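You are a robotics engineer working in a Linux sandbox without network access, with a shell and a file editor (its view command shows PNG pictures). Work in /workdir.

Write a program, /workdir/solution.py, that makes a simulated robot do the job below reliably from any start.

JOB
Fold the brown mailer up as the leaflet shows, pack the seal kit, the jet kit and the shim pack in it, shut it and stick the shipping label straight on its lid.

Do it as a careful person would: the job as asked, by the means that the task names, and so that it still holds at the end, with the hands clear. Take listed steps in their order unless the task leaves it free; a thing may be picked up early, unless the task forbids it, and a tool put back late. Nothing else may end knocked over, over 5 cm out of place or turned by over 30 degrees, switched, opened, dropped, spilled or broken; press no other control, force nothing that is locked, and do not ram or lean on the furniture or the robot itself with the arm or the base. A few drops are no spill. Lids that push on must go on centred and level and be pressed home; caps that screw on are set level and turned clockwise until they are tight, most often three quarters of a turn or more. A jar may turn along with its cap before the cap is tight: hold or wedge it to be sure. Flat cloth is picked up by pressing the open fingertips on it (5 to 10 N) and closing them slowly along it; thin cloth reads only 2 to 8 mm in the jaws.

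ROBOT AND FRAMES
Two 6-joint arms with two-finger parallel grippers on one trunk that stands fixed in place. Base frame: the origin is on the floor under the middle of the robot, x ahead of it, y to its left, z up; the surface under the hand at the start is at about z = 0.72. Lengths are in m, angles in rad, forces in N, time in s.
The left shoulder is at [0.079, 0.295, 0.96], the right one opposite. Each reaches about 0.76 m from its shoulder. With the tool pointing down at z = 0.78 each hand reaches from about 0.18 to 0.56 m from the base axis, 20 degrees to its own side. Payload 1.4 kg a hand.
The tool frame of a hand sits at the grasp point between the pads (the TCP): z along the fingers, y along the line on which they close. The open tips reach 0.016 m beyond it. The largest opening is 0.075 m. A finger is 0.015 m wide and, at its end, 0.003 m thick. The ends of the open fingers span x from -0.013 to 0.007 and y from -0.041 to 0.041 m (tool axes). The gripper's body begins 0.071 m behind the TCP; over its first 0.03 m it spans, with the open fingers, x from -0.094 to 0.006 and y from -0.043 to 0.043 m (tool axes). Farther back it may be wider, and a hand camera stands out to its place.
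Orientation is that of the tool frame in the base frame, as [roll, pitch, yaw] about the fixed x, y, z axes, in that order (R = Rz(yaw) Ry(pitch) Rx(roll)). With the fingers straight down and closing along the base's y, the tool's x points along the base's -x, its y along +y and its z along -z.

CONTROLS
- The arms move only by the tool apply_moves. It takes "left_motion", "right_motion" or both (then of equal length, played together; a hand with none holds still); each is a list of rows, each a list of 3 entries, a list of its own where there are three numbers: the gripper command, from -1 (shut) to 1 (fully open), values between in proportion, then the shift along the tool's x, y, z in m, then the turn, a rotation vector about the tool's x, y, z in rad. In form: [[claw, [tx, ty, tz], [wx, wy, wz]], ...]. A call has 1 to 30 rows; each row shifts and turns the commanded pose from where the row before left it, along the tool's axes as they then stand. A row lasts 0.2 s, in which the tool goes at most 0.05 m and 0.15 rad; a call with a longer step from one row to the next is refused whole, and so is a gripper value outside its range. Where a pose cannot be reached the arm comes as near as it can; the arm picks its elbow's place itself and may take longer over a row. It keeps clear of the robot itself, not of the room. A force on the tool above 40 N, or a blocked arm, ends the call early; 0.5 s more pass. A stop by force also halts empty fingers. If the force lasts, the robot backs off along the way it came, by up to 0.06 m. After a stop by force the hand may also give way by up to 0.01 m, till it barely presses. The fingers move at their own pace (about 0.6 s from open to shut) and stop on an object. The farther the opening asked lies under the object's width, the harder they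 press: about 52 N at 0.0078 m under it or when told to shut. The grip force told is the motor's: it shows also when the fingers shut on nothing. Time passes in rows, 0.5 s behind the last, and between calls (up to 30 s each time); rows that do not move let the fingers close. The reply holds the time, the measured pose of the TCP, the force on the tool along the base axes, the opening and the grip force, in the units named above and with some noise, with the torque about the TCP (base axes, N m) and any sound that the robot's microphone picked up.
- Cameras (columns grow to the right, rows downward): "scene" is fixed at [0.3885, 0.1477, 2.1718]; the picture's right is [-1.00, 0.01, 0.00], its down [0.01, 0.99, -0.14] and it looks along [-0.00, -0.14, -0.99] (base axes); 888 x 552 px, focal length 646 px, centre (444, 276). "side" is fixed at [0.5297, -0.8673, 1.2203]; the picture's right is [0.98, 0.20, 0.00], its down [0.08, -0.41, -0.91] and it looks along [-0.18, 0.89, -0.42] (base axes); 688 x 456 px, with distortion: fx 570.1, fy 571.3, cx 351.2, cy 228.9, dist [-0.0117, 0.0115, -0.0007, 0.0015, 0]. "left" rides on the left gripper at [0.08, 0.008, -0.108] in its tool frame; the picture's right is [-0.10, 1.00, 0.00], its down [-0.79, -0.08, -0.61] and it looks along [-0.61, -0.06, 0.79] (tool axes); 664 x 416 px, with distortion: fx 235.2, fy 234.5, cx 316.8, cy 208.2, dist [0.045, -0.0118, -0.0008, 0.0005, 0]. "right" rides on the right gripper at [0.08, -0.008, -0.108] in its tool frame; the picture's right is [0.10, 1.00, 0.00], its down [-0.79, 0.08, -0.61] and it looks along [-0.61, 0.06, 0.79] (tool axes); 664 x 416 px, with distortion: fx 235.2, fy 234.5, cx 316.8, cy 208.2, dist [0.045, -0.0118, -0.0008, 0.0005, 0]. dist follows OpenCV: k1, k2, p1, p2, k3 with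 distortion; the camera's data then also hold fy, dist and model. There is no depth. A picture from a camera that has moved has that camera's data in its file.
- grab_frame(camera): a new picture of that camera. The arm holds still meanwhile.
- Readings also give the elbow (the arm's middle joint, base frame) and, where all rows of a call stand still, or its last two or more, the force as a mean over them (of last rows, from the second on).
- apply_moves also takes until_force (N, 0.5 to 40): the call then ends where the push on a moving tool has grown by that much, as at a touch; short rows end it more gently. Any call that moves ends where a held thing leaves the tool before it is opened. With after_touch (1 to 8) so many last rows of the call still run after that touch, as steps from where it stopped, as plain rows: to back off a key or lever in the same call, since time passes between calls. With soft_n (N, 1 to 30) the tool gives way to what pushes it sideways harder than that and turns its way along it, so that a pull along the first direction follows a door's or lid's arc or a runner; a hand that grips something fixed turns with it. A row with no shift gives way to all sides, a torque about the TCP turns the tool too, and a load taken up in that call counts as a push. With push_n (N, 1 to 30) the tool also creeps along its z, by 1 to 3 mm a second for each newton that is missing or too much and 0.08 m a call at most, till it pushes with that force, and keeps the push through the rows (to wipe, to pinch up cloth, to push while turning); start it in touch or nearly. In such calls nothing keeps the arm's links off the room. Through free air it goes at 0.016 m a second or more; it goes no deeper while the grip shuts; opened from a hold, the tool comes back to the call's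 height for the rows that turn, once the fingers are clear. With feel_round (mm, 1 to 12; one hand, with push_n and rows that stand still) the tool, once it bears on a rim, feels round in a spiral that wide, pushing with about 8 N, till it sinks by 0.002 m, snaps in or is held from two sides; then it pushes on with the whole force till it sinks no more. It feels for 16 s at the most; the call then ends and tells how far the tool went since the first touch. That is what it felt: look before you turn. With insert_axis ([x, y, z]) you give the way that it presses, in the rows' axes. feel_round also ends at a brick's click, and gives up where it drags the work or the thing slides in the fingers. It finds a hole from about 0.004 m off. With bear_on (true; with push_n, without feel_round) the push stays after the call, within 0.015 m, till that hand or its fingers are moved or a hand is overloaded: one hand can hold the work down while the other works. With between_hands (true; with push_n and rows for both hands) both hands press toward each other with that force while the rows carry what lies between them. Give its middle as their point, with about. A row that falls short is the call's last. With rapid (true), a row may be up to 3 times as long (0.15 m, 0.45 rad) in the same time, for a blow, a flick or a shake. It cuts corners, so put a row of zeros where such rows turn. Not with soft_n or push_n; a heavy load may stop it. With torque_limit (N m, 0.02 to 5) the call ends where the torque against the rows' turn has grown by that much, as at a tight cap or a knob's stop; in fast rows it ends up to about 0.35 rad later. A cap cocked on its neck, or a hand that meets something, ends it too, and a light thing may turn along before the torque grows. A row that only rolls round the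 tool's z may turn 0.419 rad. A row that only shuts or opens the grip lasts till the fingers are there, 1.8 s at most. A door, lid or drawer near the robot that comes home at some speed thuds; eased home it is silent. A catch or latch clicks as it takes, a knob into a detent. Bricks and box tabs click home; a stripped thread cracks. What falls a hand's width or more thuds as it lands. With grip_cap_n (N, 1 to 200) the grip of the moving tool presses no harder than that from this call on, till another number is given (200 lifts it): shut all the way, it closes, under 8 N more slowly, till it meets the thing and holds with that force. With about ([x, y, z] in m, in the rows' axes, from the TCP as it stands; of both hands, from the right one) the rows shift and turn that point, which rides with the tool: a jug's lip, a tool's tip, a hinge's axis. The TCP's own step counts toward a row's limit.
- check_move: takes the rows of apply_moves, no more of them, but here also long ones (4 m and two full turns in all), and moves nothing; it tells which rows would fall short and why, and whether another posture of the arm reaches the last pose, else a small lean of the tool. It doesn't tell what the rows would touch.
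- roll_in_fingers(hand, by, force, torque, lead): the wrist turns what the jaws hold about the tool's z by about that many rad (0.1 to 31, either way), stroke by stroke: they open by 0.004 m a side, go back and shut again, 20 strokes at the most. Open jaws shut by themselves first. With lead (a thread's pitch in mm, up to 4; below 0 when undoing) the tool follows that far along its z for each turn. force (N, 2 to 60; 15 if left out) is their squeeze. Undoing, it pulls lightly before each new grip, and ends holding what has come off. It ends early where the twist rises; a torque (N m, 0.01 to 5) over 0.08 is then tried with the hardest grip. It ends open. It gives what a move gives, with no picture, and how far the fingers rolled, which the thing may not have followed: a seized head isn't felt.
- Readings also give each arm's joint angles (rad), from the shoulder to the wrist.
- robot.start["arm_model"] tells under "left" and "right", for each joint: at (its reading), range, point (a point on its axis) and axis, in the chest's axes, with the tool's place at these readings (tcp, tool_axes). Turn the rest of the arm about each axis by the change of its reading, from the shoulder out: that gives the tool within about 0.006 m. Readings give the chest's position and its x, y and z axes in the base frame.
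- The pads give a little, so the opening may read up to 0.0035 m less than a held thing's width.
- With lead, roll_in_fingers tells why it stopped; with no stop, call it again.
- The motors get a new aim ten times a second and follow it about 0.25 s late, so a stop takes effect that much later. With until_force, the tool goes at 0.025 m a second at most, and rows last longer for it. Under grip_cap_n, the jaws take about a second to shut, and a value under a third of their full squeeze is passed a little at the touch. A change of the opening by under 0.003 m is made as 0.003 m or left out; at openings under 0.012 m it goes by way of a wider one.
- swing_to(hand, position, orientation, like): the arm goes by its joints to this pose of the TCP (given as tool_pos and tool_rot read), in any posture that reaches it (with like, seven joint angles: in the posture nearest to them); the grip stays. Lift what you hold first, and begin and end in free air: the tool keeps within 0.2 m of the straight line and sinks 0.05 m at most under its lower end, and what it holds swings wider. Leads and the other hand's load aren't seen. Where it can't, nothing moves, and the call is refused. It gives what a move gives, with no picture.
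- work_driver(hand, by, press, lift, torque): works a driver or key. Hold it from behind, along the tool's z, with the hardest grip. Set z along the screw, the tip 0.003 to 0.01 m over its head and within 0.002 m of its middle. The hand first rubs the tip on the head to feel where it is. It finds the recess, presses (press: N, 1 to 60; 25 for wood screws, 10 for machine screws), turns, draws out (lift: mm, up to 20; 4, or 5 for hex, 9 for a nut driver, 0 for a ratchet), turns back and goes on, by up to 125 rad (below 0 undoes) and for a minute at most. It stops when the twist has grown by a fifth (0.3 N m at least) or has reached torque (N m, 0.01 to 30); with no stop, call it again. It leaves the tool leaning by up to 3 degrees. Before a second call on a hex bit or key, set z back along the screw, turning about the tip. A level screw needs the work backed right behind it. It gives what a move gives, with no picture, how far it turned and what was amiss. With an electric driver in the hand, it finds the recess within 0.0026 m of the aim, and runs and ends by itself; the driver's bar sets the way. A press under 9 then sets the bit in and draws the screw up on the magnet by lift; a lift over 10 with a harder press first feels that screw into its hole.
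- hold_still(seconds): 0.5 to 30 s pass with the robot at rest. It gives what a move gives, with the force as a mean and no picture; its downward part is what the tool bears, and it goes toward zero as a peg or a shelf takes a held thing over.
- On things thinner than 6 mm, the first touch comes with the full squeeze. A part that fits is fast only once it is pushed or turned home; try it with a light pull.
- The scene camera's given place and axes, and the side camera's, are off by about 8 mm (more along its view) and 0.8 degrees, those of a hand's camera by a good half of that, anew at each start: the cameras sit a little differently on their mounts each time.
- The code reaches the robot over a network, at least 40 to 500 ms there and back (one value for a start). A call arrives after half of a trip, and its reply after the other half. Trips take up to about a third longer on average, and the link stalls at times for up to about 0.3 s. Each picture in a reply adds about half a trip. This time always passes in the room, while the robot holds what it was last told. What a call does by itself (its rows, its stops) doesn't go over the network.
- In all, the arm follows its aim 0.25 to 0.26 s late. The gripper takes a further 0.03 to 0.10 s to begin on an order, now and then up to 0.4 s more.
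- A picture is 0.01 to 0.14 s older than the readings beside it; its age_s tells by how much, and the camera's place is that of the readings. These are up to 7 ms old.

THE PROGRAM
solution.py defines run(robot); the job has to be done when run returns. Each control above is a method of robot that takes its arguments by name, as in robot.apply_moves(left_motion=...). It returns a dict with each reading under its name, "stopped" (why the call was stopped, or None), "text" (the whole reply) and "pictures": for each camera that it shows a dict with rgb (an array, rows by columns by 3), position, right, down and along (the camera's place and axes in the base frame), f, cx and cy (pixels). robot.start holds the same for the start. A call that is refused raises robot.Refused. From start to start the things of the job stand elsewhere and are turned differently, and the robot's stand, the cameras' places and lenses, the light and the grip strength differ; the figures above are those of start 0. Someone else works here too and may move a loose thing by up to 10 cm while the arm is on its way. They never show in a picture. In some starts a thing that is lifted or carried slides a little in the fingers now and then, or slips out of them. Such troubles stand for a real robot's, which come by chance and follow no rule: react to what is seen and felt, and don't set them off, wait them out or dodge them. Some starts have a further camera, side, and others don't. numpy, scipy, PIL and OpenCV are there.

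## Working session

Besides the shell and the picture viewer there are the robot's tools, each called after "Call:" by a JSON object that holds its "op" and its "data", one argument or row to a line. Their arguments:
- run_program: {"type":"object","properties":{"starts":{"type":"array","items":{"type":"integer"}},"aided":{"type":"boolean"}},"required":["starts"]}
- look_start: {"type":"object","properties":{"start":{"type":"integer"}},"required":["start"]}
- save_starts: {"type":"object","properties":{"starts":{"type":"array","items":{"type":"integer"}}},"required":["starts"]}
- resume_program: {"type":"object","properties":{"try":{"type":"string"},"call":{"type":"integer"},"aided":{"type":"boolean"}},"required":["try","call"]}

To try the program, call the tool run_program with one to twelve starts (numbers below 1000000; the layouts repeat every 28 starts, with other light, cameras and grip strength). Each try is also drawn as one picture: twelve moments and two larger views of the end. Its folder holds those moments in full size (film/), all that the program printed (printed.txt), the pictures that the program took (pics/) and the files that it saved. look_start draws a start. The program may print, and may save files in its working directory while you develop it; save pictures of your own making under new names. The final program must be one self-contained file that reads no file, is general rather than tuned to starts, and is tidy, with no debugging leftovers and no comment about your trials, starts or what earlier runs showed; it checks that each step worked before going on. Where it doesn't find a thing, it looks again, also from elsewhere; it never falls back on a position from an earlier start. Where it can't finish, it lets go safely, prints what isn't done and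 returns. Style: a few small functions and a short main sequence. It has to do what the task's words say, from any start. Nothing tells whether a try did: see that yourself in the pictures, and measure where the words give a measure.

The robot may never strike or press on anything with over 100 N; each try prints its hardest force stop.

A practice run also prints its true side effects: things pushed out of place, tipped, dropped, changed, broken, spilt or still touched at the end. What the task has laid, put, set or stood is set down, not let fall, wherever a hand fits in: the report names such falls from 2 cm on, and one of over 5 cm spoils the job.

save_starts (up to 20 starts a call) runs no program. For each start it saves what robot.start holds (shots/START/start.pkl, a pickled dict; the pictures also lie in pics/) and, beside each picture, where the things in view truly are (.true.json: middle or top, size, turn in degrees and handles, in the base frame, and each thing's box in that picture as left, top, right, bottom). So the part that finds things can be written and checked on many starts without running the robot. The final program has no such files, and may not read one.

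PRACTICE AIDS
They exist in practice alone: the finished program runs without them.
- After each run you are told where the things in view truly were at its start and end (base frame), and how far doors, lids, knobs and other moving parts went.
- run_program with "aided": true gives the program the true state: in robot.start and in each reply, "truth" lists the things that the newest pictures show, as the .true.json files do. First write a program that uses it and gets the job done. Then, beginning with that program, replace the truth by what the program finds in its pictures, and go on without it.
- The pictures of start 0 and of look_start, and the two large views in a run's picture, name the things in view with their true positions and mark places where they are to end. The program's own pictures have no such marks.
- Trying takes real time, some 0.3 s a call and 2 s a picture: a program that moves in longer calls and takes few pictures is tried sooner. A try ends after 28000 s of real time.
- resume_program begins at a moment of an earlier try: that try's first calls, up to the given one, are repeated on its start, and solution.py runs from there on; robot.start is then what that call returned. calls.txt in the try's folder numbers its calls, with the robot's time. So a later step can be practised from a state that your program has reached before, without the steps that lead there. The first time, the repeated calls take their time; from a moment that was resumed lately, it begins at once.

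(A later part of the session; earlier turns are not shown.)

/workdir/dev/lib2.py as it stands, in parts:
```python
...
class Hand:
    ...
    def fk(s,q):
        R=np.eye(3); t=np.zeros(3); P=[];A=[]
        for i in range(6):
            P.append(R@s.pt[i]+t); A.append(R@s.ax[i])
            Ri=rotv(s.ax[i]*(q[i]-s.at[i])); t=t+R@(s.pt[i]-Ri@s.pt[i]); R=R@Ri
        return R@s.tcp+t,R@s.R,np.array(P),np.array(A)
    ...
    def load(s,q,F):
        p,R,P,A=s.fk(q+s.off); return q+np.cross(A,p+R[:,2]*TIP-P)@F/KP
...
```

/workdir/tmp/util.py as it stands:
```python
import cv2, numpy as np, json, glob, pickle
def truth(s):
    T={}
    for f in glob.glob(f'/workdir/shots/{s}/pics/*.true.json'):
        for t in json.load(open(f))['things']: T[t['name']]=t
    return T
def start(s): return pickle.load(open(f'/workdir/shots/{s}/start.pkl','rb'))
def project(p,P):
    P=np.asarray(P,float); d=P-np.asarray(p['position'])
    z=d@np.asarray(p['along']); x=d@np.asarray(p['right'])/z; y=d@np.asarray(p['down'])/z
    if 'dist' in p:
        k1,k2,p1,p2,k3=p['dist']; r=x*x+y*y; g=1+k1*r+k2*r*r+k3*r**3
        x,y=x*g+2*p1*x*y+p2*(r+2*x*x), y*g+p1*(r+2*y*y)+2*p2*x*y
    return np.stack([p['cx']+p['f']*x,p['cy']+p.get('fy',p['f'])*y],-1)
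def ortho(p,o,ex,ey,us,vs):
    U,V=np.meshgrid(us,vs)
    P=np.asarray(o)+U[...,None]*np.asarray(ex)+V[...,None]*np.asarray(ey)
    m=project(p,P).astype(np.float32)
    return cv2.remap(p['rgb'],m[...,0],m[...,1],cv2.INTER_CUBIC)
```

Call:
{"op": "run_program", "data": {
  "starts": [24],
  "aided": true
}}

```text
start 24: the program ran to its end; ended at 51 s after 262 calls; force stops 0; side effects: none; picture: runs/023_start24/film.png
truly, at the start (base frame, m): brown mailer middle [0.377, -0.019, 0.721], turned -99.0 degrees; seal kit middle [0.435, 0.419, 0.74], turned -98.0 degrees; brown mailer inside top [0.381, -0.02, 0.723], turned -99.0 degrees; jet kit middle [0.593, 0.397, 0.74], turned -98.0 degrees; shim pack middle [0.514, 0.408, 0.74], turned -98.0 degrees; shipping label middle [0.529, -0.328, 0.795], turned -68.0 degrees; label feeder middle [0.564, -0.314, 0.757], turned -68.0 degrees; brown mailer right inner wall middle [0.344, -0.233, 0.721], turned to 0.0 degrees (shut 90.0, open 0.0); brown mailer right wall top middle [0.35, -0.195, 0.721], turned to 0.0 degrees (shut 90.0, open 0.0); brown mailer right outer wall middle [0.356, -0.157, 0.721], turned to 0.0 degrees (shut 90.0, open 0.0); brown mailer right back ear middle [0.452, -0.16, 0.721], turned to 0.0 degrees (shut 90.0, open 0.0); brown mailer right lid wing middle [0.55, -0.166, 0.721], turned to 0.0 degrees (shut 90.0, open 0.0); brown mailer right front ear middle [0.263, -0.131, 0.721], turned to -0.0 degrees (shut 90.0, open 0.0); parts order board middle [0.512, 0.398, 0.734], turned 172.0 degrees; brown mailer left inner wall middle [0.41, 0.194, 0.721], turned to 0.0 degrees (shut 90.0, open 0.0)
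truly, at the end (base frame, m): brown mailer middle [0.377, -0.019, 0.721], turned -99.0 degrees; seal kit middle [0.435, 0.419, 0.74], turned -98.0 degrees; brown mailer inside top [0.381, -0.02, 0.723], turned -99.0 degrees; jet kit middle [0.593, 0.397, 0.74], turned -98.0 degrees; shim pack middle [0.514, 0.408, 0.74], turned -98.0 degrees; shipping label middle [0.529, -0.328, 0.795], turned -68.0 degrees; label feeder middle [0.564, -0.314, 0.757], turned -68.0 degrees; brown mailer right inner wall middle [0.344, -0.233, 0.721], turned to 0.0 degrees (shut 90.0, open 0.0); brown mailer right wall top middle [0.35, -0.195, 0.721], turned to 0.0 degrees (shut 90.0, open 0.0); brown mailer right outer wall middle [0.356, -0.157, 0.721], turned to 0.0 degrees (shut 90.0, open 0.0); brown mailer right back ear middle [0.452, -0.16, 0.721], turned to 0.0 degrees (shut 90.0, open 0.0); brown mailer right lid wing middle [0.55, -0.166, 0.721], turned to 0.0 degrees (shut 90.0, open 0.0); brown mailer right front ear middle [0.263, -0.131, 0.721], turned to -0.0 degrees (shut 90.0, open 0.0); parts order board middle [0.512, 0.398, 0.734], turned 172.0 degrees; brown mailer left inner wall middle [0.41, 0.194, 0.721], turned to 0.0 degrees (shut 90.0, open 0.0)
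truly, parts that move: brown mailer right inner wall turns from 90 (shut) to 0 (open) degrees: 0 at the start, 0 to 0 on the way, 0 at the end; brown mailer right wall top turns from 90 (shut) to 0 (open) degrees: 0 at the start, 0 to 0 on the way, 0 at the end; brown mailer right outer wall turns from 90 (shut) to 0 (open) degrees: 0 at the start, 0 to 0 on the way, 0 at the end; brown mailer right back ear turns from 90 (shut) to 0 (open) degrees: 0 at the start, 0 to 0 on the way, 0 at the end; brown mailer right lid wing turns from 90 (shut) to 0 (open) degrees: 0 at the start, 0 to 0 on the way, 0 at the end; brown mailer right front ear turns from 90 (shut) to 0 (open) degrees: -0 at the start, -0 to -0 on the way, -0 at the end; brown mailer left inner wall turns from 90 (shut) to 0 (open) degrees: 0 at the start, 0 to 0 on the way, 0 at the end
214.03688311576843
```

```bash
cd /workdir; python3 - <<'E'
import pickle
D=pickle.load(open('runs/023_start24/col.pkl','rb'))
for i in(0,1,2,3,4,5,100,101,130): print(D[i][3][:330].replace('\n',' | '))
E
```

```text
left hand would fall short: row 1, 2, 3, 4, 5, 6, 7, 8, 9, 10, 11, 12, 13, 14, 15, 16, 17, 18, 19, 20, 21, 22, 23, 24, 25, 26, 27, 28, 29, 30 (row 1: the arm would meet the robot's body; short by 0.337 m and 0.209 rad; another posture of the arm reaches the last pose)
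left hand would fall short: row 13, 14, 15, 16, 17, 18, 19, 20, 21, 22, 23, 24, 25, 26, 27, 28, 29, 30 (row 13: the arm would meet the other arm; short by 0.007 m and 0.0 rad; another posture of the arm reaches the last pose)
left hand would fall short: row 4, 5, 6, 7, 8, 9, 10, 11, 12, 13, 14, 15, 16, 17, 18, 19, 20, 21, 22, 23, 24, 25, 26, 27, 28, 29, 30 (row 4: the arm would meet the robot's body; short by 0.012 m and 0.0 rad; another posture of the arm reaches the last pose)
left hand would fall short: row 15, 16, 17, 18, 19, 20, 21, 22, 23, 24, 25, 26, 27, 28 (row 15: the arm would meet the other arm; short by 0.006 m and 0.0 rad; another posture of the arm reaches the last pose)
left hand would fall short: row 14, 15, 16, 17, 18, 19, 20, 21, 22, 23, 24, 25, 26, 27, 28, 29, 30 (row 14: the arm would meet the other arm; short by 0.013 m and 0.0 rad; another posture of the arm reaches the last pose)
left hand would fall short: row 1, 2, 3, 4, 5, 6, 7, 8, 9, 10, 11, 12, 13, 14, 15, 16, 17, 18, 19, 20, 21, 22, 23, 24, 25, 26, 27, 28 (row 1: the arm would meet the robot's body; short by 0.181 m and 0.489 rad; another posture of the arm reaches the last pose)
left hand would fall short: row 22, 23, 24, 25, 26, 27, 28, 29, 30 (row 22: the arm would meet the robot's body; short by 0.01 m and 0.0 rad; no clear posture reaches the last pose from here)
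left hand would fall short: row 19, 20, 21, 22, 23, 24, 25, 26, 27, 28, 29, 30 (row 19: the arm would meet the robot's body; short by 0.003 m and 0.0 rad; no clear posture reaches the last pose from here)
left hand would fall short: row 9, 10, 11, 12, 13, 14, 15, 16, 17, 18, 19, 20, 21, 22, 23 (row 9: the arm would meet the other arm; short by 0.01 m and 0.0 rad; another posture of the arm reaches the last pose)
```

```bash
cd /workdir; ls; ls dev tmp runs
```

```text
dev
pics
runs
shots
solution.py
start0
tmp
dev:
base0.py
lib1.py
lib2.py
main.py
mk
mock.py
steps.py

runs:
003_start14
004_start14
005_start24
006_start24
007_start24
008_start24
009_start24
010_start24
011_start24
012_start24
013_start24
014_start24
015_start24
016_start24
017_start24
018_start24
019_start24
020_start24
021_start24
022_start24
023_start24

tmp:
a.png
a.py
cal.py
kin.py
m0.png
m1.png
mont.py
pnp.pkl
pnp.py
stiff.py
tile.py
util.py
```

```bash
cd /workdir; cat dev/lib2.py; echo ------; cat dev/steps.py; echo -----; cat dev/mk; echo -----; cat dev/mock.py
```

```text
import numpy as np, cv2, pickle, time
from scipy.spatial.transform import Rotation as Rot
T0=time.time()
np.set_printoptions(linewidth=200,suppress=True,precision=4)
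TABLE=0.72; TIP=0.016; OPEN=.075
KP=np.array([80,80,80,10,10,10.])
U,V,Z=np.eye(3)
def rotv(v):
    v=np.asarray(v,float); a=np.linalg.norm(v)
    if a<1e-12: return np.eye(3)
    k=v/a; K=np.array([[0,-k[2],k[1]],[k[2],0,-k[0]],[-k[1],k[0],0]])
    return np.eye(3)+np.sin(a)*K+(1-np.cos(a))*K@K
def logr(R): return Rot.from_matrix(R).as_rotvec()
def rx(d): return rotv([np.radians(d),0,0])
def ry(d): return rotv([0,np.radians(d),0])
def rz(d): return rotv([0,0,np.radians(d)])
def sin(d): return np.sin(np.radians(d))
def cos(d): return np.cos(np.radians(d))
DOWN=np.diag([-1.,1,-1])
def at(p,R,w=OPEN,side=None,F=(0,0,0),rows=1,step=None):
    p=np.array(p,float)
    if side is not None: p=p-R[:,1]*np.sign(R[:,1]@side)*w/2
    return dict(p=p,R=R,w=w,F=np.array(F,float),rows=rows,step=step)
HAND={1:'right',-1:'left'}
K6=[0,1,3,4,5,6]
class Hand:
    def __init__(s,start,h,off):
        m=start['arm_model'][h]; c=np.array(start['chest position']); s.name=h
        s.at=np.array(m['at'])[K6]; s.rng=np.array(m['range'])[K6]; s.pt=np.array(m['point'])[K6]+c; s.ax=np.array(m['axis'])[K6]
        s.ax/=np.linalg.norm(s.ax,axis=1)[:,None]
        s.tcp=np.array(m['tcp'])+c; s.R=np.array(m['tool_axes']).T; s.R=Rot.from_matrix(s.R).as_matrix(); s.off=np.radians(off)
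        s.q=np.array(start[h+'_joint angles'])[K6]; s.cmd=s.q; s.w=OPEN; s.F=np.zeros(3)
    def fk(s,q):
        R=np.eye(3); t=np.zeros(3); P=[];A=[]
        for i in range(6):
            P.append(R@s.pt[i]+t); A.append(R@s.ax[i])
            Ri=rotv(s.ax[i]*(q[i]-s.at[i])); t=t+R@(s.pt[i]-Ri@s.pt[i]); R=R@Ri
        return R@s.tcp+t,R@s.R,np.array(P),np.array(A)
    def true(s,q):
        p,R,_,_=s.fk(q+s.off); return p+R[:,2]*TIP,R
    def ik(s,p,R,q):
        p=p-R[:,2]*TIP; q=np.array(q)
        for _ in range(60):
            p0,R0,P,A=s.fk(q+s.off); e=np.r_[p-p0,0.3*logr(R@R0.T)]
            if np.linalg.norm(e)<2e-5: break
            J=np.vstack([np.cross(A,p0-P).T,0.3*A.T])
            d=J.T@np.linalg.solve(J@J.T+1e-4*np.eye(6),e); d*=min(1,0.4/np.abs(d).max())
            q=np.clip(q+d,s.rng[:,0]+.03,s.rng[:,1]-.03)
        return q,np.linalg.norm(e)
    def load(s,q,F):
        p,R,P,A=s.fk(q+s.off); return q+np.cross(A,p+R[:,2]*TIP-P)@F/KP
    def plan(s,way,step,turn=.13):
        q=s.q; p,R=s.true(q); out=[]; F=s.F; c0=s.cmd
        for w in way:
            p1,R1,F1=w['p'],w['R'],w['F']
            v=logr(R.T@R1); n=int(np.ceil(max(w['rows'],np.linalg.norm(p1-p)/(w['step'] or step),np.linalg.norm(v)/turn,np.linalg.norm((F1-F)*[1,1,.4])/4)))
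            for i in range(1,n+1):
                q,e=s.ik(p+(p1-p)*i/n,R@rotv(v*i/n),q)
                if e>1e-3: raise RuntimeError(f'{s.name} cannot reach {p+(p1-p)*i/n} {e} {q}')
                f=F+(F1-F)*i/n; c=s.load(q,f); (a,A),(b,B)=s.fk(c0)[:2],s.fk(c)[:2]
                m=int(max(np.linalg.norm(b-a)/.046,np.linalg.norm(logr(A.T@B))/.14))+1
                out+=[(q,c0+(c-c0)*j/m,w['w'],f) for j in range(1,m+1)]; c0=c
            p,R,F=p1,R1,F1
        return out
    def rows(s,plan):
        out=[]; p,R=s.fk(s.cmd)[:2]
        for q,c,w,f in plan:
            p1,R1=s.fk(c)[:2]; out.append([float(w/.0375-1),(R.T@(p1-p)).tolist(),logr(R.T@R1).tolist()]); p,R=p1,R1
        s.q,s.cmd,s.w,s.F=plan[-1]
        return out
SHORT={'front wall':'F','back wall':'B','lid':'LID','lid tuck':'TK'}
class Bot:
    def __init__(s,robot,off):
        s.robot=robot; s.r=robot.start; s.seen={}
        st=pickle.load(open('/workdir/shots/24/start.pkl','rb'))
        s.H={h:Hand(st,h,off[h]) for h in('left','right')}
        if any(t['name']=='brown mailer' for t in s.r.get('truth',[])): s.locate()
    def locate(s):
        t=[t for t in s.r['truth'] if t['name']=='brown mailer'][0]
        s.o=np.array([*t['centre'][:2],TABLE]); s.M=rz(t['yaw'])
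    def W(s,w): return dict(w,p=s.o+s.M@w['p'],R=s.M@w['R'],F=s.M@w['F'])
    def tip(s,h):
        p,R=s.H[h].true(np.array(s.r[h+'_joint angles'])[K6]); return s.M.T@(p-s.o)
    def here(s,side,d=(0,0,0),**k):
        H=s.H[HAND[side]]; p,R=H.true(H.q); k.setdefault('w',H.w); return at(s.M.T@(p-s.o)+d,s.M.T@R,**k)
    def go(s,step=.035,world=False,say='',**ways):
        opts={k:ways.pop(k) for k in list(ways) if k not in('left','right')}
        plans={h:s.H[h].plan([w if world else s.W(w) for w in way],step) for h,way in ways.items()}
        n=max(map(len,plans.values()))
        plans={h:[p[min(i,len(p)-1)] for i in range(n)] for h,p in plans.items()}
        for i in range(0,n,30):
            rows={h+'_motion':s.H[h].rows(p[i:i+30]) for h,p in plans.items()}
            t=s.robot.check_move(**rows)['text']
            if 'short' in t: raise RuntimeError(say+t)
            s.r=s.robot.apply_moves(**rows,**opts)
            if s.r['stopped']: 
                print('STOP',s.r['stopped'])
                for h,H in s.H.items(): H.q=H.cmd=np.array(s.r[h+'_joint angles'])[K6]; H.F=np.zeros(3)
                if not opts.get('until_force'): raise RuntimeError('stop')
                break
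            if s.sound(): print(s.sound())
        if say=='': return
        print(say,end=' ')
        for h in ways:
            c=s.M.T@(s.H[h].true(s.H[h].q)[0]-s.o); t=s.tip(h); f=lambda x:','.join(f'{a:.0f}' for a in x)
            print(h[0],f(t*1000),'e',f((t-c)*1000),'F',f(s.M.T@s.r[h+'_force']),f"w{s.r[h+'_grip_width']*1000:.0f}",end=' ')
        print(s.state())
    def sound(s):
        return ' '.join(l for l in s.r['text'].split('\n') if any(k in l for k in('sound','hear','click','short','thud','left the')))
    def state(s):
        o=[]
        for t in s.r.get('truth',[]):
            n=t['name']
            if n=='brown mailer':
                d=s.M.T@(np.array(t['centre'])-s.o)*1000; y=(t['yaw']-np.degrees(np.arctan2(s.M[1,0],s.M[0,0]))+180)%360-180
                o.append(f"M{d[0]:.0f},{d[1]:.0f},{d[2]:.0f}/{y:.0f}/{t['tilt']}")
            elif 'now' in t:
                n=n[13:]; n=SHORT.get(n,''.join(w[0] for w in n.split()))
                if abs(t['now']-s.seen.get(n,0))>1.4: o.append(n+f"={t['now']:.0f}"); s.seen[n]=t['now']
        return ' '.join(o)
    def pic(s,*cs):
        for c in cs:
            x=s.robot.grab_frame(camera=c)
            if 'truth' in x: s.r['truth']=x['truth']; print('pic',s.state())
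        return x['pictures'][c]
    def wait(s,t):
        s.r=s.robot.hold_still(seconds=t); print('wait',s.state())
    def ang(s,n): return [t['now'] for t in s.r['truth'] if t['name']=='brown mailer '+n][0]
    def mv(s,side,way,**k): s.go(**{HAND[side]:way},**k)
    def ck(s,name):
        pickle.dump(({h:(H.q,H.cmd,H.w,H.F) for h,H in s.H.items()},s.o,s.M,s.seen,s.robot.n),open(f'ck_{name}.pkl','wb')); print('CK',name,s.robot.n,'sim',s.r['time_s'],'real',round(time.time()-T0))
class Count:
    def __init__(s,robot,n=0): s.r=robot; s.n=n; s.start=robot.start
    def __getattr__(s,k):
        def f(**a): s.n+=1; return getattr(s.r,k)(**a)
        return f
def begin(robot,run=None,ck=None):
    b=Bot(Count(robot),OFF24)
    if ck:
        Q,b.o,b.M,b.seen,b.robot.n=pickle.load(open(f'/workdir/runs/{run:03d}_start24/ck_{ck}.pkl','rb'))
        for h,x in Q.items(): H=b.H[h]; H.q,H.cmd,H.w,H.F=x
    return b
OFF24={'right':[-.19,.87,-.45,2.09,2.52,3.08],'left':[-.47,.16,.56,.23,.88,5.01]}
------
def across(s,out=0,front=0,yaw=0):
    "jaws close along u, the hand's back points to +v"
    return ry(s*out)@rx(front)@rz(90+s*yaw)@DOWN
def along(s,out=0,front=0,yaw=0):
    "jaws close along v, the hand's back points to the middle"
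    return rx(front)@ry(s*out)@rz(90+s*(90-yaw))@DOWN
def hold(b,s,u=.085,v=0,w=OPEN,lean=30,F=(0,0,-25)):
    R=along(s,lean)
    return [at((s*u,v,.13),R,w),at((s*u,v,.02),R,w),at((s*u,v,.003),R,w,step=.01),at((s*u,v,.003),R,w,F=F)]
def drag(b,s,hinge,out,r,Rf,amax,N,say):
    hinge=np.array(hinge,float); out=np.array(out,float)
    P=lambda d,z,l,**k:at(hinge+out*d+Z*z,Rf(l),OPEN,out,**k)
    way=[P(r+.009,.10,10),P(r+.009,.012,10),P(r+.009,-.001,10,F=-3*Z,step=.008),P(r,-.001,10,F=-3*Z-N*out,rows=4),P(r,0,10,F=-N*out)]
    b.mv(s,way,say=say+' push'); way=[]
    for a in np.arange(6,amax+1,6):
        n=N*np.interp(a,[30,70],[1,.6]); d=out*cos(a)+Z*sin(a); t=Z*cos(a)-out*sin(a)
        way.append(P(r*cos(a),r*sin(a),10-a/9,F=-n*d+1.5*t))
    b.mv(s,way,say=say)
    return P
def inner(b,s):
    P=drag(b,s,(s*.181,0,0),s*U,.0695,lambda l:across(s,l),90,9,'inner')
    b.mv(s,[P(.015,.078,0),P(.025,.10,0)],say='off')
def settle(b,s,n=2,rows=3,say='settle'):
    H=b.H[HAND[s]]
    for _ in range(n):
        q=np.array(b.r[H.name+'_joint angles'])[K6]; e=H.true(H.q)[0]-H.true(q)[0]
        p,R,P,A=H.fk(H.q+H.off); J=np.cross(A,p+R[:,2]*TIP-P); C=J.T@(J/KP[:,None])
        b.mv(s,[b.here(s,F=b.M.T@(H.F+.8*np.linalg.solve(C,e)),rows=1),b.here(s,F=b.M.T@(H.F+.8*np.linalg.solve(C,e)),rows=rows)],say=say)
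def back_ear(b,s,over=150):
    P=drag(b,s,(s*.1,.09,0),s*U,.058,lambda l:across(s,l),72,7,'ear')
    b.mv(s,[P(.035,.065,0),P(.045,.075,5)],say='off')
    R=across(s,15); A=lambda a,r,**k:at((s*(.1+r*cos(a)+.003*sin(a)),.09,r*sin(a)-.003*cos(a)),R,0,**k)
    b.mv(s,[at((s*.165,.09,.075),R,0,rows=4),at((s*.165,.09,.012),R,0),A(60,.035),A(90,.04),A(120,.045),A(over,.045,F=-1.5*Z)],step=.02,say='over')
    settle(b,s,rows=6)
    b.mv(s,[A(110,.05),A(80,.08),A(80,.12)],say='off')
def front(b,s,u,over=146):
    P=drag(b,s,(u,-.0615,0),-V,.071,lambda l:along(s,0,l*.6),84,9.5,'front')
    b.mv(s,[P(.025,.082,0),P(.04,.095,0),dict(P(.04,.095,0),w=0,rows=3)],say='off')
    R=along(s,0,0); A=lambda a,r,**k:at((u,-.0615-r*cos(a)-.003*sin(a),r*sin(a)-.003*cos(a)),R,0,**k)
    b.mv(s,[at((u,-.13,.09),R,0),at((u,-.13,.03),R,0),A(60,.05),A(90,.05),A(120,.05),A(over,.05,F=-3*Z)],step=.02,say='over')
    settle(b,s,rows=6)
    b.mv(s,[A(110,.06),A(80,.09),A(80,.13)],say='off')
-----
#!/bin/bash
# usage: dev/mk <<'E' (run function) E
cd /workdir; cat > dev/main.py; cat dev/lib2.py dev/steps.py dev/main.py > solution.py; python3 dev/mock.py 24; rm -f ck_*
-----
"""dry run of solution.py: kinematics only"""
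import sys, runpy, numpy as np
sys.path.insert(0,'/workdir/tmp')
from util import start, truth
s=int(sys.argv[1]); g=runpy.run_path('/workdir/solution.py')
class Mock:
    class Refused(Exception): pass
    def __init__(m):
        m.start=start(s); m.start['truth']=list(truth(s).values()); m.t=0; m.n=0
        m.start['truth']=[t for t in m.start['truth'] if 'now' not in t]+[{'name':'brown mailer '+n,'now':45.} for n in ['front wall','back wall','lid','lid tuck']+[a+' '+b for a in('left','right') for b in('back ear','front ear','outer wall','wall top','inner wall','lid wing')]]
    def rep(m):
        r=dict(m.start); r['stopped']=None; r['text']=''; return r
    def apply_moves(m,**k):
        n=len(k.get('left_motion') or k.get('right_motion')); m.t+=.2*n+.8; m.n+=1
        for h in('left','right'):
            for row in k.get(h+'_motion') or []:
                assert np.linalg.norm(row[1])<=.05 and np.linalg.norm(row[2])<=.15,row
        return m.rep()
    def check_move(m,**k): return m.rep()
    def grab_frame(m,camera): m.t+=1; return m.rep()
    def hold_still(m,seconds): m.t+=seconds; return m.rep()
import io,contextlib
m=Mock(); buf=io.StringIO()
try:
    with contextlib.redirect_stdout(buf): g['run'](m)
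except Exception as e:
    import traceback; print([l[:20] for l in buf.getvalue().split('\n')[-3:]]); print([f'{f.name}:{f.lineno}' for f in traceback.extract_tb(e.__traceback__)][1:],repr(e))
print('mock time',round(m.t),'calls',m.n)
```

View /workdir/start0/pics/000_scene.png

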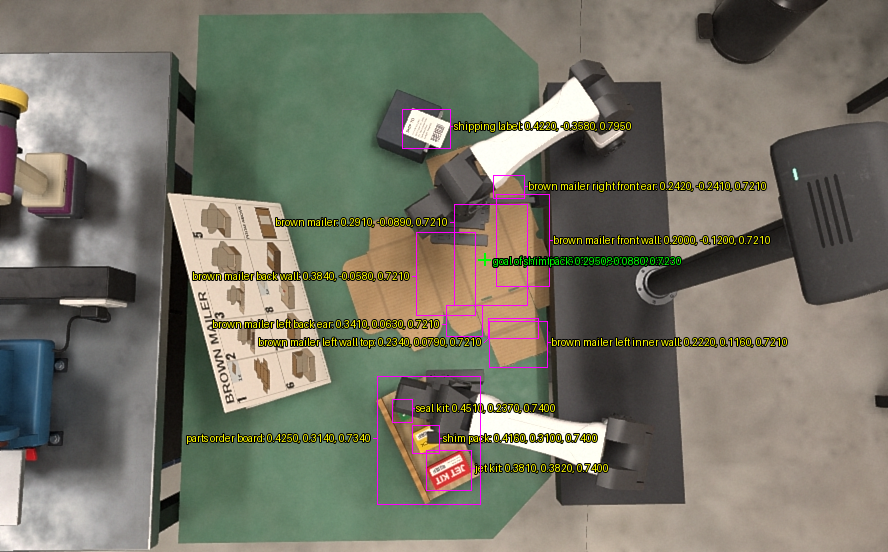

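```bash
cd /workdir; python3 - <<'E'
import json
t=json.load(open('shots/24/pics/'+[f for f in __import__('os').listdir('shots/24/pics') if 'scene' in f and 'true' in f][0]))
t=t if isinstance(t,list) else t.get('things',t)
for x in t: print({k:v for k,v in x.items() if k!='box'})
E
python3 - <<'E'
import pickle
d=pickle.load(open('/workdir/runs/023_start24/col.pkl','rb'))
from collections import Counter
for x in d[:3]: print(x[0],len(x[1]),x[3])
print(Counter([('other' if 'other arm' in x[3] else 'body' if 'body' in x[3] else 'short' if 'short' in x[3] else 'ok') for x in d]))
E
```

```text
{'name': 'brown mailer', 'centre': [0.377, -0.019, 0.721], 'size': [0.206, 0.123, 0.003], 'yaw': -99.0, 'tilt': 0, 'foot_top_z': [0.72, 0.723]}
{'name': 'seal kit', 'centre': [0.435, 0.419, 0.74], 'size': [0.09, 0.052, 0.016], 'yaw': -98.0, 'tilt': 0, 'foot_top_z': [0.732, 0.748]}
{'name': 'brown mailer inside', 'top': [0.381, -0.02, 0.723], 'size': [0.162, 0.096], 'yaw': -99.0}
{'name': 'jet kit', 'centre': [0.593, 0.397, 0.74], 'size': [0.085, 0.05, 0.016], 'yaw': -98.0, 'tilt': 0, 'foot_top_z': [0.732, 0.748]}
{'name': 'shim pack', 'centre': [0.514, 0.408, 0.74], 'size': [0.075, 0.045, 0.016], 'yaw': -98.0, 'tilt': 0, 'foot_top_z': [0.732, 0.748]}
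{'name': 'shipping label', 'centre': [0.529, -0.328, 0.795], 'size': [0.06, 0.09, 0.0], 'yaw': -68.0, 'tilt': 0, 'foot_top_z': [0.794, 0.796]}
{'name': 'label feeder', 'centre': [0.564, -0.314, 0.757], 'size': [0.12, 0.118, 0.075], 'yaw': -68.0, 'tilt': 0, 'foot_top_z': [0.72, 0.795]}
{'name': 'brown mailer right inner wall', 'centre': [0.344, -0.233, 0.721], 'handles': [[0.34, -0.26, 0.721]], 'moves': 'turns', 'axis': [-0.99, 0.15, 0.0], 'pivot': [0.35, -0.198, 0.721], 'now': 0.0, 'shut_open': [90.0, 0.0]}
{'name': 'brown mailer right wall top', 'centre': [0.35, -0.195, 0.721], 'moves': 'turns', 'axis': [-0.99, 0.15, 0.0], 'pivot': [0.351, -0.192, 0.721], 'now': 0.0, 'shut_open': [90.0, 0.0]}
{'name': 'brown mailer right outer wall', 'centre': [0.356, -0.157, 0.721], 'moves': 'turns', 'axis': [-0.99, 0.15, 0.0], 'pivot': [0.362, -0.121, 0.721], 'now': 0.0, 'shut_open': [90.0, 0.0]}
{'name': 'brown mailer right back ear', 'centre': [0.452, -0.16, 0.721], 'handles': [[0.445, -0.181, 0.721]], 'moves': 'turns', 'axis': [-0.99, 0.15, 0.0], 'pivot': [0.459, -0.133, 0.721], 'now': 0.0, 'shut_open': [90.0, 0.0]}
{'name': 'brown mailer right lid wing', 'centre': [0.55, -0.166, 0.721], 'handles': [[0.557, -0.195, 0.721]], 'moves': 'turns', 'axis': [-0.99, 0.15, 0.0], 'pivot': [0.552, -0.139, 0.721], 'now': 0.0, 'shut_open': [90.0, 0.0]}
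{'name': 'brown mailer right front ear', 'centre': [0.263, -0.131, 0.721], 'handles': [[0.264, -0.153, 0.721]], 'moves': 'turns', 'axis': [-0.99, 0.15, 0.0], 'pivot': [0.265, -0.103, 0.721], 'now': -0.0, 'shut_open': [90.0, 0.0]}
{'name': 'parts order board', 'centre': [0.512, 0.398, 0.734], 'size': [0.24, 0.13, 0.028], 'yaw': 172.0, 'tilt': 0, 'foot_top_z': [0.72, 0.748]}
{'name': 'brown mailer left inner wall', 'centre': [0.41, 0.194, 0.721], 'handles': [[0.415, 0.221, 0.721]], 'moves': 'turns', 'axis': [0.99, -0.15, 0.0], 'pivot': [0.405, 0.16, 0.721], 'now': 0.0, 'shut_open': [90.0, 0.0]}
0.075 30 left hand would fall short: row 1, 2, 3, 4, 5, 6, 7, 8, 9, 10, 11, 12, 13, 14, 15, 16, 17, 18, 19, 20, 21, 22, 23, 24, 25, 26, 27, 28, 29, 30 (row 1: the arm would meet the robot's body; short by 0.337 m and 0.209 rad; another posture of the arm reaches the last pose)
0.075 30 left hand would fall short: row 13, 14, 15, 16, 17, 18, 19, 20, 21, 22, 23, 24, 25, 26, 27, 28, 29, 30 (row 13: the arm would meet the other arm; short by 0.007 m and 0.0 rad; another posture of the arm reaches the last pose)
0.075 30 left hand would fall short: row 4, 5, 6, 7, 8, 9, 10, 11, 12, 13, 14, 15, 16, 17, 18, 19, 20, 21, 22, 23, 24, 25, 26, 27, 28, 29, 30 (row 4: the arm would meet the robot's body; short by 0.012 m and 0.0 rad; another posture of the arm reaches the last pose)
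Counter({'other': 121, 'body': 120, 'ok': 19})
```

```bash
cd /workdir; cat > tmp/col.py <<'E'
import pickle, re, sys, numpy as np
sys.path.insert(0,'/workdir/dev')
from lib2 import *
st=pickle.load(open('/workdir/shots/24/start.pkl','rb'))
H={h:Hand(st,h,[0]*6) for h in('left','right')}
d=pickle.load(open('/workdir/runs/023_start24/col.pkl','rb'))
if __name__=='__main__':
    h=H['left']; p,R,P,A=h.fk(h.q)
    print('joint pts in tool frame'); print((P-p)@R); print(A@R)
    print(h.rng)
    n=0
    for w,ql,qr,t in d:
        m=re.search(r'row (\d+): the arm would meet the (other arm|robot.s body); short by ([\d.]+) m',t)
        if m and int(m[1])>1 and m[2]=='other arm':
            i=int(m[1])-1
            a=H['left'].fk(ql[i]); b=H['right'].fk(qr); a0=H['left'].fk(ql[i-1])
            n+=1
            if n<25: print(w,i,m[3],'step',round(np.linalg.norm(a[0]-a0[0]),4),'L',a[0],'R',b[0],'d',round(np.linalg.norm(a[0]-b[0]),3))
    print(n)
E
python3 tmp/col.py; cat dev/main.py
```

```text
joint pts in tool frame
[[ 0.1562 -0.2115  0.0522]
 [ 0.1424 -0.1966  0.0116]
 [ 0.131  -0.1813 -0.2517]
 [-0.0435  0.0004 -0.2403]
 [-0.0714  0.0285 -0.1663]
 [-0.044   0.     -0.1309]]
[[ 0.0006 -0.0139  0.9999]
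 [ 0.7214  0.6924  0.0092]
 [ 0.7214  0.6924  0.0092]
 [ 0.7214  0.6924  0.0092]
 [-0.6924  0.7215  0.    ]
 [-0.      0.     -1.    ]]
[[-2.5831  3.0194]
 [-1.5359  2.0595]
 [ 0.0349  3.0543]
 [-1.5359  1.5359]
 [ 0.0349  3.1067]
 [-2.0595  2.0595]]
0.075 12 0.007 step 0.01 L [0.267  0.057  0.9205] R [ 0.4064 -0.0839  0.8444] d 0.212
0.075 14 0.006 step 0.0104 L [0.426  0.0376 0.8459] R [ 0.4316 -0.0755  0.7943] d 0.124
0.075 13 0.013 step 0.01 L [0.3507 0.1035 0.8668] R [ 0.4075 -0.0091  0.8256] d 0.133
0.075 23 0.006 step 0.01 L [0.3509 0.0013 0.8311] R [ 0.3889 -0.0734  0.8102] d 0.086
0.075 10 0.012 step 0.0104 L [0.4389 0.0454 0.9163] R [ 0.4205 -0.0916  0.7814] d 0.193
0.075 10 0.009 step 0.01 L [0.4424 0.0981 0.9078] R [ 0.3869 -0.0737  0.8158] d 0.203
0.075 16 0.01 step 0.0102 L [ 0.3413 -0.0316  0.8622] R [ 0.3066 -0.1159  0.7618] d 0.136
0.075 8 0.004 step 0.0101 L [0.5255 0.1796 0.7941] R [ 0.4248 -0.0181  0.7694] d 0.223
0.075 13 0.005 step 0.0101 L [0.4415 0.1077 0.8883] R [ 0.3038 -0.087   0.8374] d 0.244
0.075 5 0.005 step 0.0104 L [0.1505 0.0214 0.9452] R [ 0.4047 -0.0589  0.7895] d 0.309
0.075 9 0.006 step 0.0102 L [0.3393 0.0879 0.8426] R [ 0.346  -0.0828  0.8602] d 0.172
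0.075 10 0.01 step 0.01 L [0.5487 0.1681 0.8006] R [ 0.4463 -0.0075  0.7934] d 0.203
0.075 29 0.009 step 0.0102 L [ 0.3087 -0.0062  0.8503] R [ 0.3572 -0.0808  0.7556] d 0.13
0.075 15 0.004 step 0.01 L [0.455  0.0513 0.8604] R [ 0.3473 -0.0971  0.7782] d 0.201
0.075 14 0.005 step 0.0103 L [0.4348 0.136  0.8292] R [ 0.3827 -0.0183  0.7951] d 0.166
0.075 26 0.005 step 0.0103 L [0.4699 0.0237 0.8254] R [ 0.4435 -0.0652  0.843 ] d 0.094
0.075 9 0.009 step 0.01 L [0.268  0.1037 0.9262] R [ 0.4474 -0.0133  0.8067] d 0.245
0.075 12 0.004 step 0.0103 L [0.3549 0.135  0.8233] R [0.4273 0.0008 0.7654] d 0.163
0.075 18 0.009 step 0.0104 L [0.3319 0.1108 0.959 ] R [ 0.3135 -0.012   0.8158] d 0.19
0.075 21 0.008 step 0.0103 L [0.347  0.0055 0.8113] R [ 0.4045 -0.0573  0.7386] d 0.112
0.075 20 0.004 step 0.01 L [ 0.4159 -0.0165  0.7308] R [ 0.3182 -0.0608  0.7471] d 0.109
0.075 24 0.009 step 0.0104 L [ 0.3238 -0.0684  0.883 ] R [ 0.3677 -0.0901  0.739 ] d 0.152
0.075 28 0.012 step 0.0101 L [ 0.3541 -0.0343  0.824 ] R [ 0.3213 -0.0834  0.7623] d 0.085
0.075 4 0.009 step 0.0101 L [0.3115 0.1763 0.9051] R [ 0.3274 -0.0546  0.8204] d 0.246
117
import re
def run(robot):
    b=begin(robot); rng=np.random.default_rng(1); L,R=b.H['left'],b.H['right']; L.off=R.off=np.zeros(6); out=[]
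    def rows(H,poses):
        p,A=H.fk(H.cmd)[:2]; o=[]
        for q in poses:
            p1,A1=H.fk(q)[:2]; o.append([H.w/.0375-1,(A.T@(p1-p)).tolist(),logr(A.T@A1).tolist()]); p,A=p1,A1
        return o
    def rnd(s):
        a=rng.uniform(0,360); return rotv(np.radians(rng.uniform(0,35))*np.array([cos(a),sin(a),0]))@rz(s*rng.uniform(-40,120))@DOWN
    def line(H,p0,p1,A,n):
        q=H.q; o=[]
        for k in np.linspace(0,1,n):
            q,e=H.ik(p0+(p1-p0)*k,A,q)
            if e>1e-3: break
            o.append(q)
        return o
    for w in(OPEN,0):
        if w==0: b.go(left=[b.here(-1,w=0,rows=5)],right=[b.here(1,w=0,rows=5)])
        n=0
        while n<130:
            pr=np.array([rng.uniform(.3,.48),rng.uniform(-.12,0),rng.uniform(.72,.85)]); qr,e=R.ik(pr,rnd(1),R.q)
            if e>1e-3: continue
            if n<100:
                p1=pr+rng.normal(0,.04,3)+[0,0,.03]; a=rng.uniform(0,170); p0=p1+.29*np.array([cos(a),sin(a),rng.uniform(0,.3)])
            else:
                qr=R.q; p0=np.array([.36,rng.uniform(-.05,.3),rng.uniform(.72,.9)]); p1=p0-[.23,0,0]
            ql=line(L,p0,p1,rnd(-1),30)
            if len(ql)<22: continue
            n+=1
            t=robot.check_move(left_motion=rows(L,ql),right_motion=rows(R,[qr]*len(ql)))['text']
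            out.append((w,ql,qr,t))
    pickle.dump(out,open('col.pkl','wb')); print(time.time()-T0)
```

```bash
cd /workdir; cat > tmp/body.py <<'E'
"""convex parts of an arm, as vertex sets with a radius; distance by a small QP (Gilbert/Frank-Wolfe)"""
import numpy as np, itertools
from scipy.optimize import nnls
def box(x,y,z): return np.array(list(itertools.product(x,y,z)),float)
def finger(w,s):
    # h above tip -> z_tool = .016-h
    pts=[]
    for h,x0,t in((0,-.008,.003),(.025,-.031,.007),(.055,-.062,.016),(.085,-.075,.023)):
        for x in(x0,.004):
            for y in(w/2,w/2+t): pts.append((x,s*y,.016-h))
    return np.array(pts)
def parts(H,q,w):
    p,R,P,A=H.fk(q); T=lambda v:v@R.T+p; sg=1 if H.name=='left' else -1
    o={'f+':(T(finger(w,1)),0),'f-':(T(finger(w,-1)),0),
       'body':(T(box((-.094,.006),(-.043,.043),(-.071,-.101))),0),
       'motor':(T(np.array([[-.044,0,-.10],[-.044,0,-.165]])),.03),
       'cam':(T(box((.068,.098),(sg*.008-.013,sg*.008+.013),(-.109,-.136))),0),
       'boom':(T(np.array([[0,0,-.12],[.08,sg*.008,-.125]])),.008)}
    c5=p+R@[-.044,0,-.1663]; c4=P[3]
    o['w5']=(np.array([c5-A[4]*.04,c5+A[4]*.04]),.03)
    o['w4']=(np.array([c4-A[3]*.03,c4+A[3]*.03]),.03)
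    o['fore']=(np.array([P[2],P[3]]),.03)
    o['up']=(np.array([P[1],P[2]]),.035)
    return o
def dist(a,b):
    D=(a[0][:,None]-b[0][None]).reshape(-1,3)
    x,_=nnls(np.vstack([D.T,np.ones(len(D))*100]),np.r_[0,0,0,100.])
    return np.linalg.norm(x@D)-a[1]-b[1]
def closest(A,B):
    o=[]
    for i,a in A.items():
        ca=a[0].mean(0); ra=np.linalg.norm(a[0]-ca,axis=1).max()+a[1]
        for j,b in B.items():
            cb=b[0].mean(0); rb=np.linalg.norm(b[0]-cb,axis=1).max()+b[1]
            if np.linalg.norm(ca-cb)-ra-rb<.08: o.append((dist(a,b),i,j))
    return sorted(o) or [(.08,'','')]
E
cat > tmp/col2.py <<'E'
from col import *
from body import *
res=[]
for w,ql,qr,t in d:
    m=re.search(r'row (\d+): the arm would meet the (other arm|robot.s body); short by ([\d.]+) m',t)
    if m and int(m[1])>1 and m[2]=='other arm':
        i=int(m[1])-1; f=min(1,float(m[3])/.0101)
        q=ql[i]+(ql[i-1]-ql[i])*f
        c=closest(parts(H['left'],q,w),parts(H['right'],qr,w))
        res.append((tuple(sorted(x.strip('+-') for x in c[0][1:])),round(c[0][0]*1000),w,m[3]))
from itertools import groupby
for k,g in groupby(sorted(res),key=lambda x:x[0]): print(k,[(x[1]) for x in g])
E
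cd tmp; python3 col2.py
```

```text
('body', 'body') [0, 0, 9, 9, 12, 14, 15, 18, 20, 23, 27]
('body', 'boom') [-8, -8, -2, 15]
('body', 'cam') [9, 23, 34]
('body', 'f') [0, 0, 0, 0, 3, 4, 5, 13, 17, 20, 24, 40]
('body', 'motor') [-20, -5, -4, -4, 0]
('body', 'w4') [-4, -2, -2, -1, 1, 7, 12, 15, 28, 30]
('body', 'w5') [-1, 3, 5, 8, 8, 9, 10, 13, 15, 19, 20, 26, 26, 26, 27, 28, 29, 30, 30, 31, 34]
('boom', 'f') [-8]
('cam', 'motor') [-30, -22, -16, -6]
('cam', 'w4') [0]
('cam', 'w5') [5, 25]
('f', 'f') [0, 0, 0, 0, 0, 0, 5, 8, 13, 14, 14, 16, 21]
('f', 'motor') [-16, -11, -9, -3, -1]
('f', 'w4') [-3, 2, 7]
('f', 'w5') [26, 31, 33, 36, 41]
('fore', 'w5') [17, 30]
('up', 'w4') [37]
('up', 'w5') [40, 56]
('w4', 'w4') [9, 16, 48]
('w4', 'w5') [-14, 9, 17, 20, 20, 26, 26, 35]
('w5', 'w5') [40]
```

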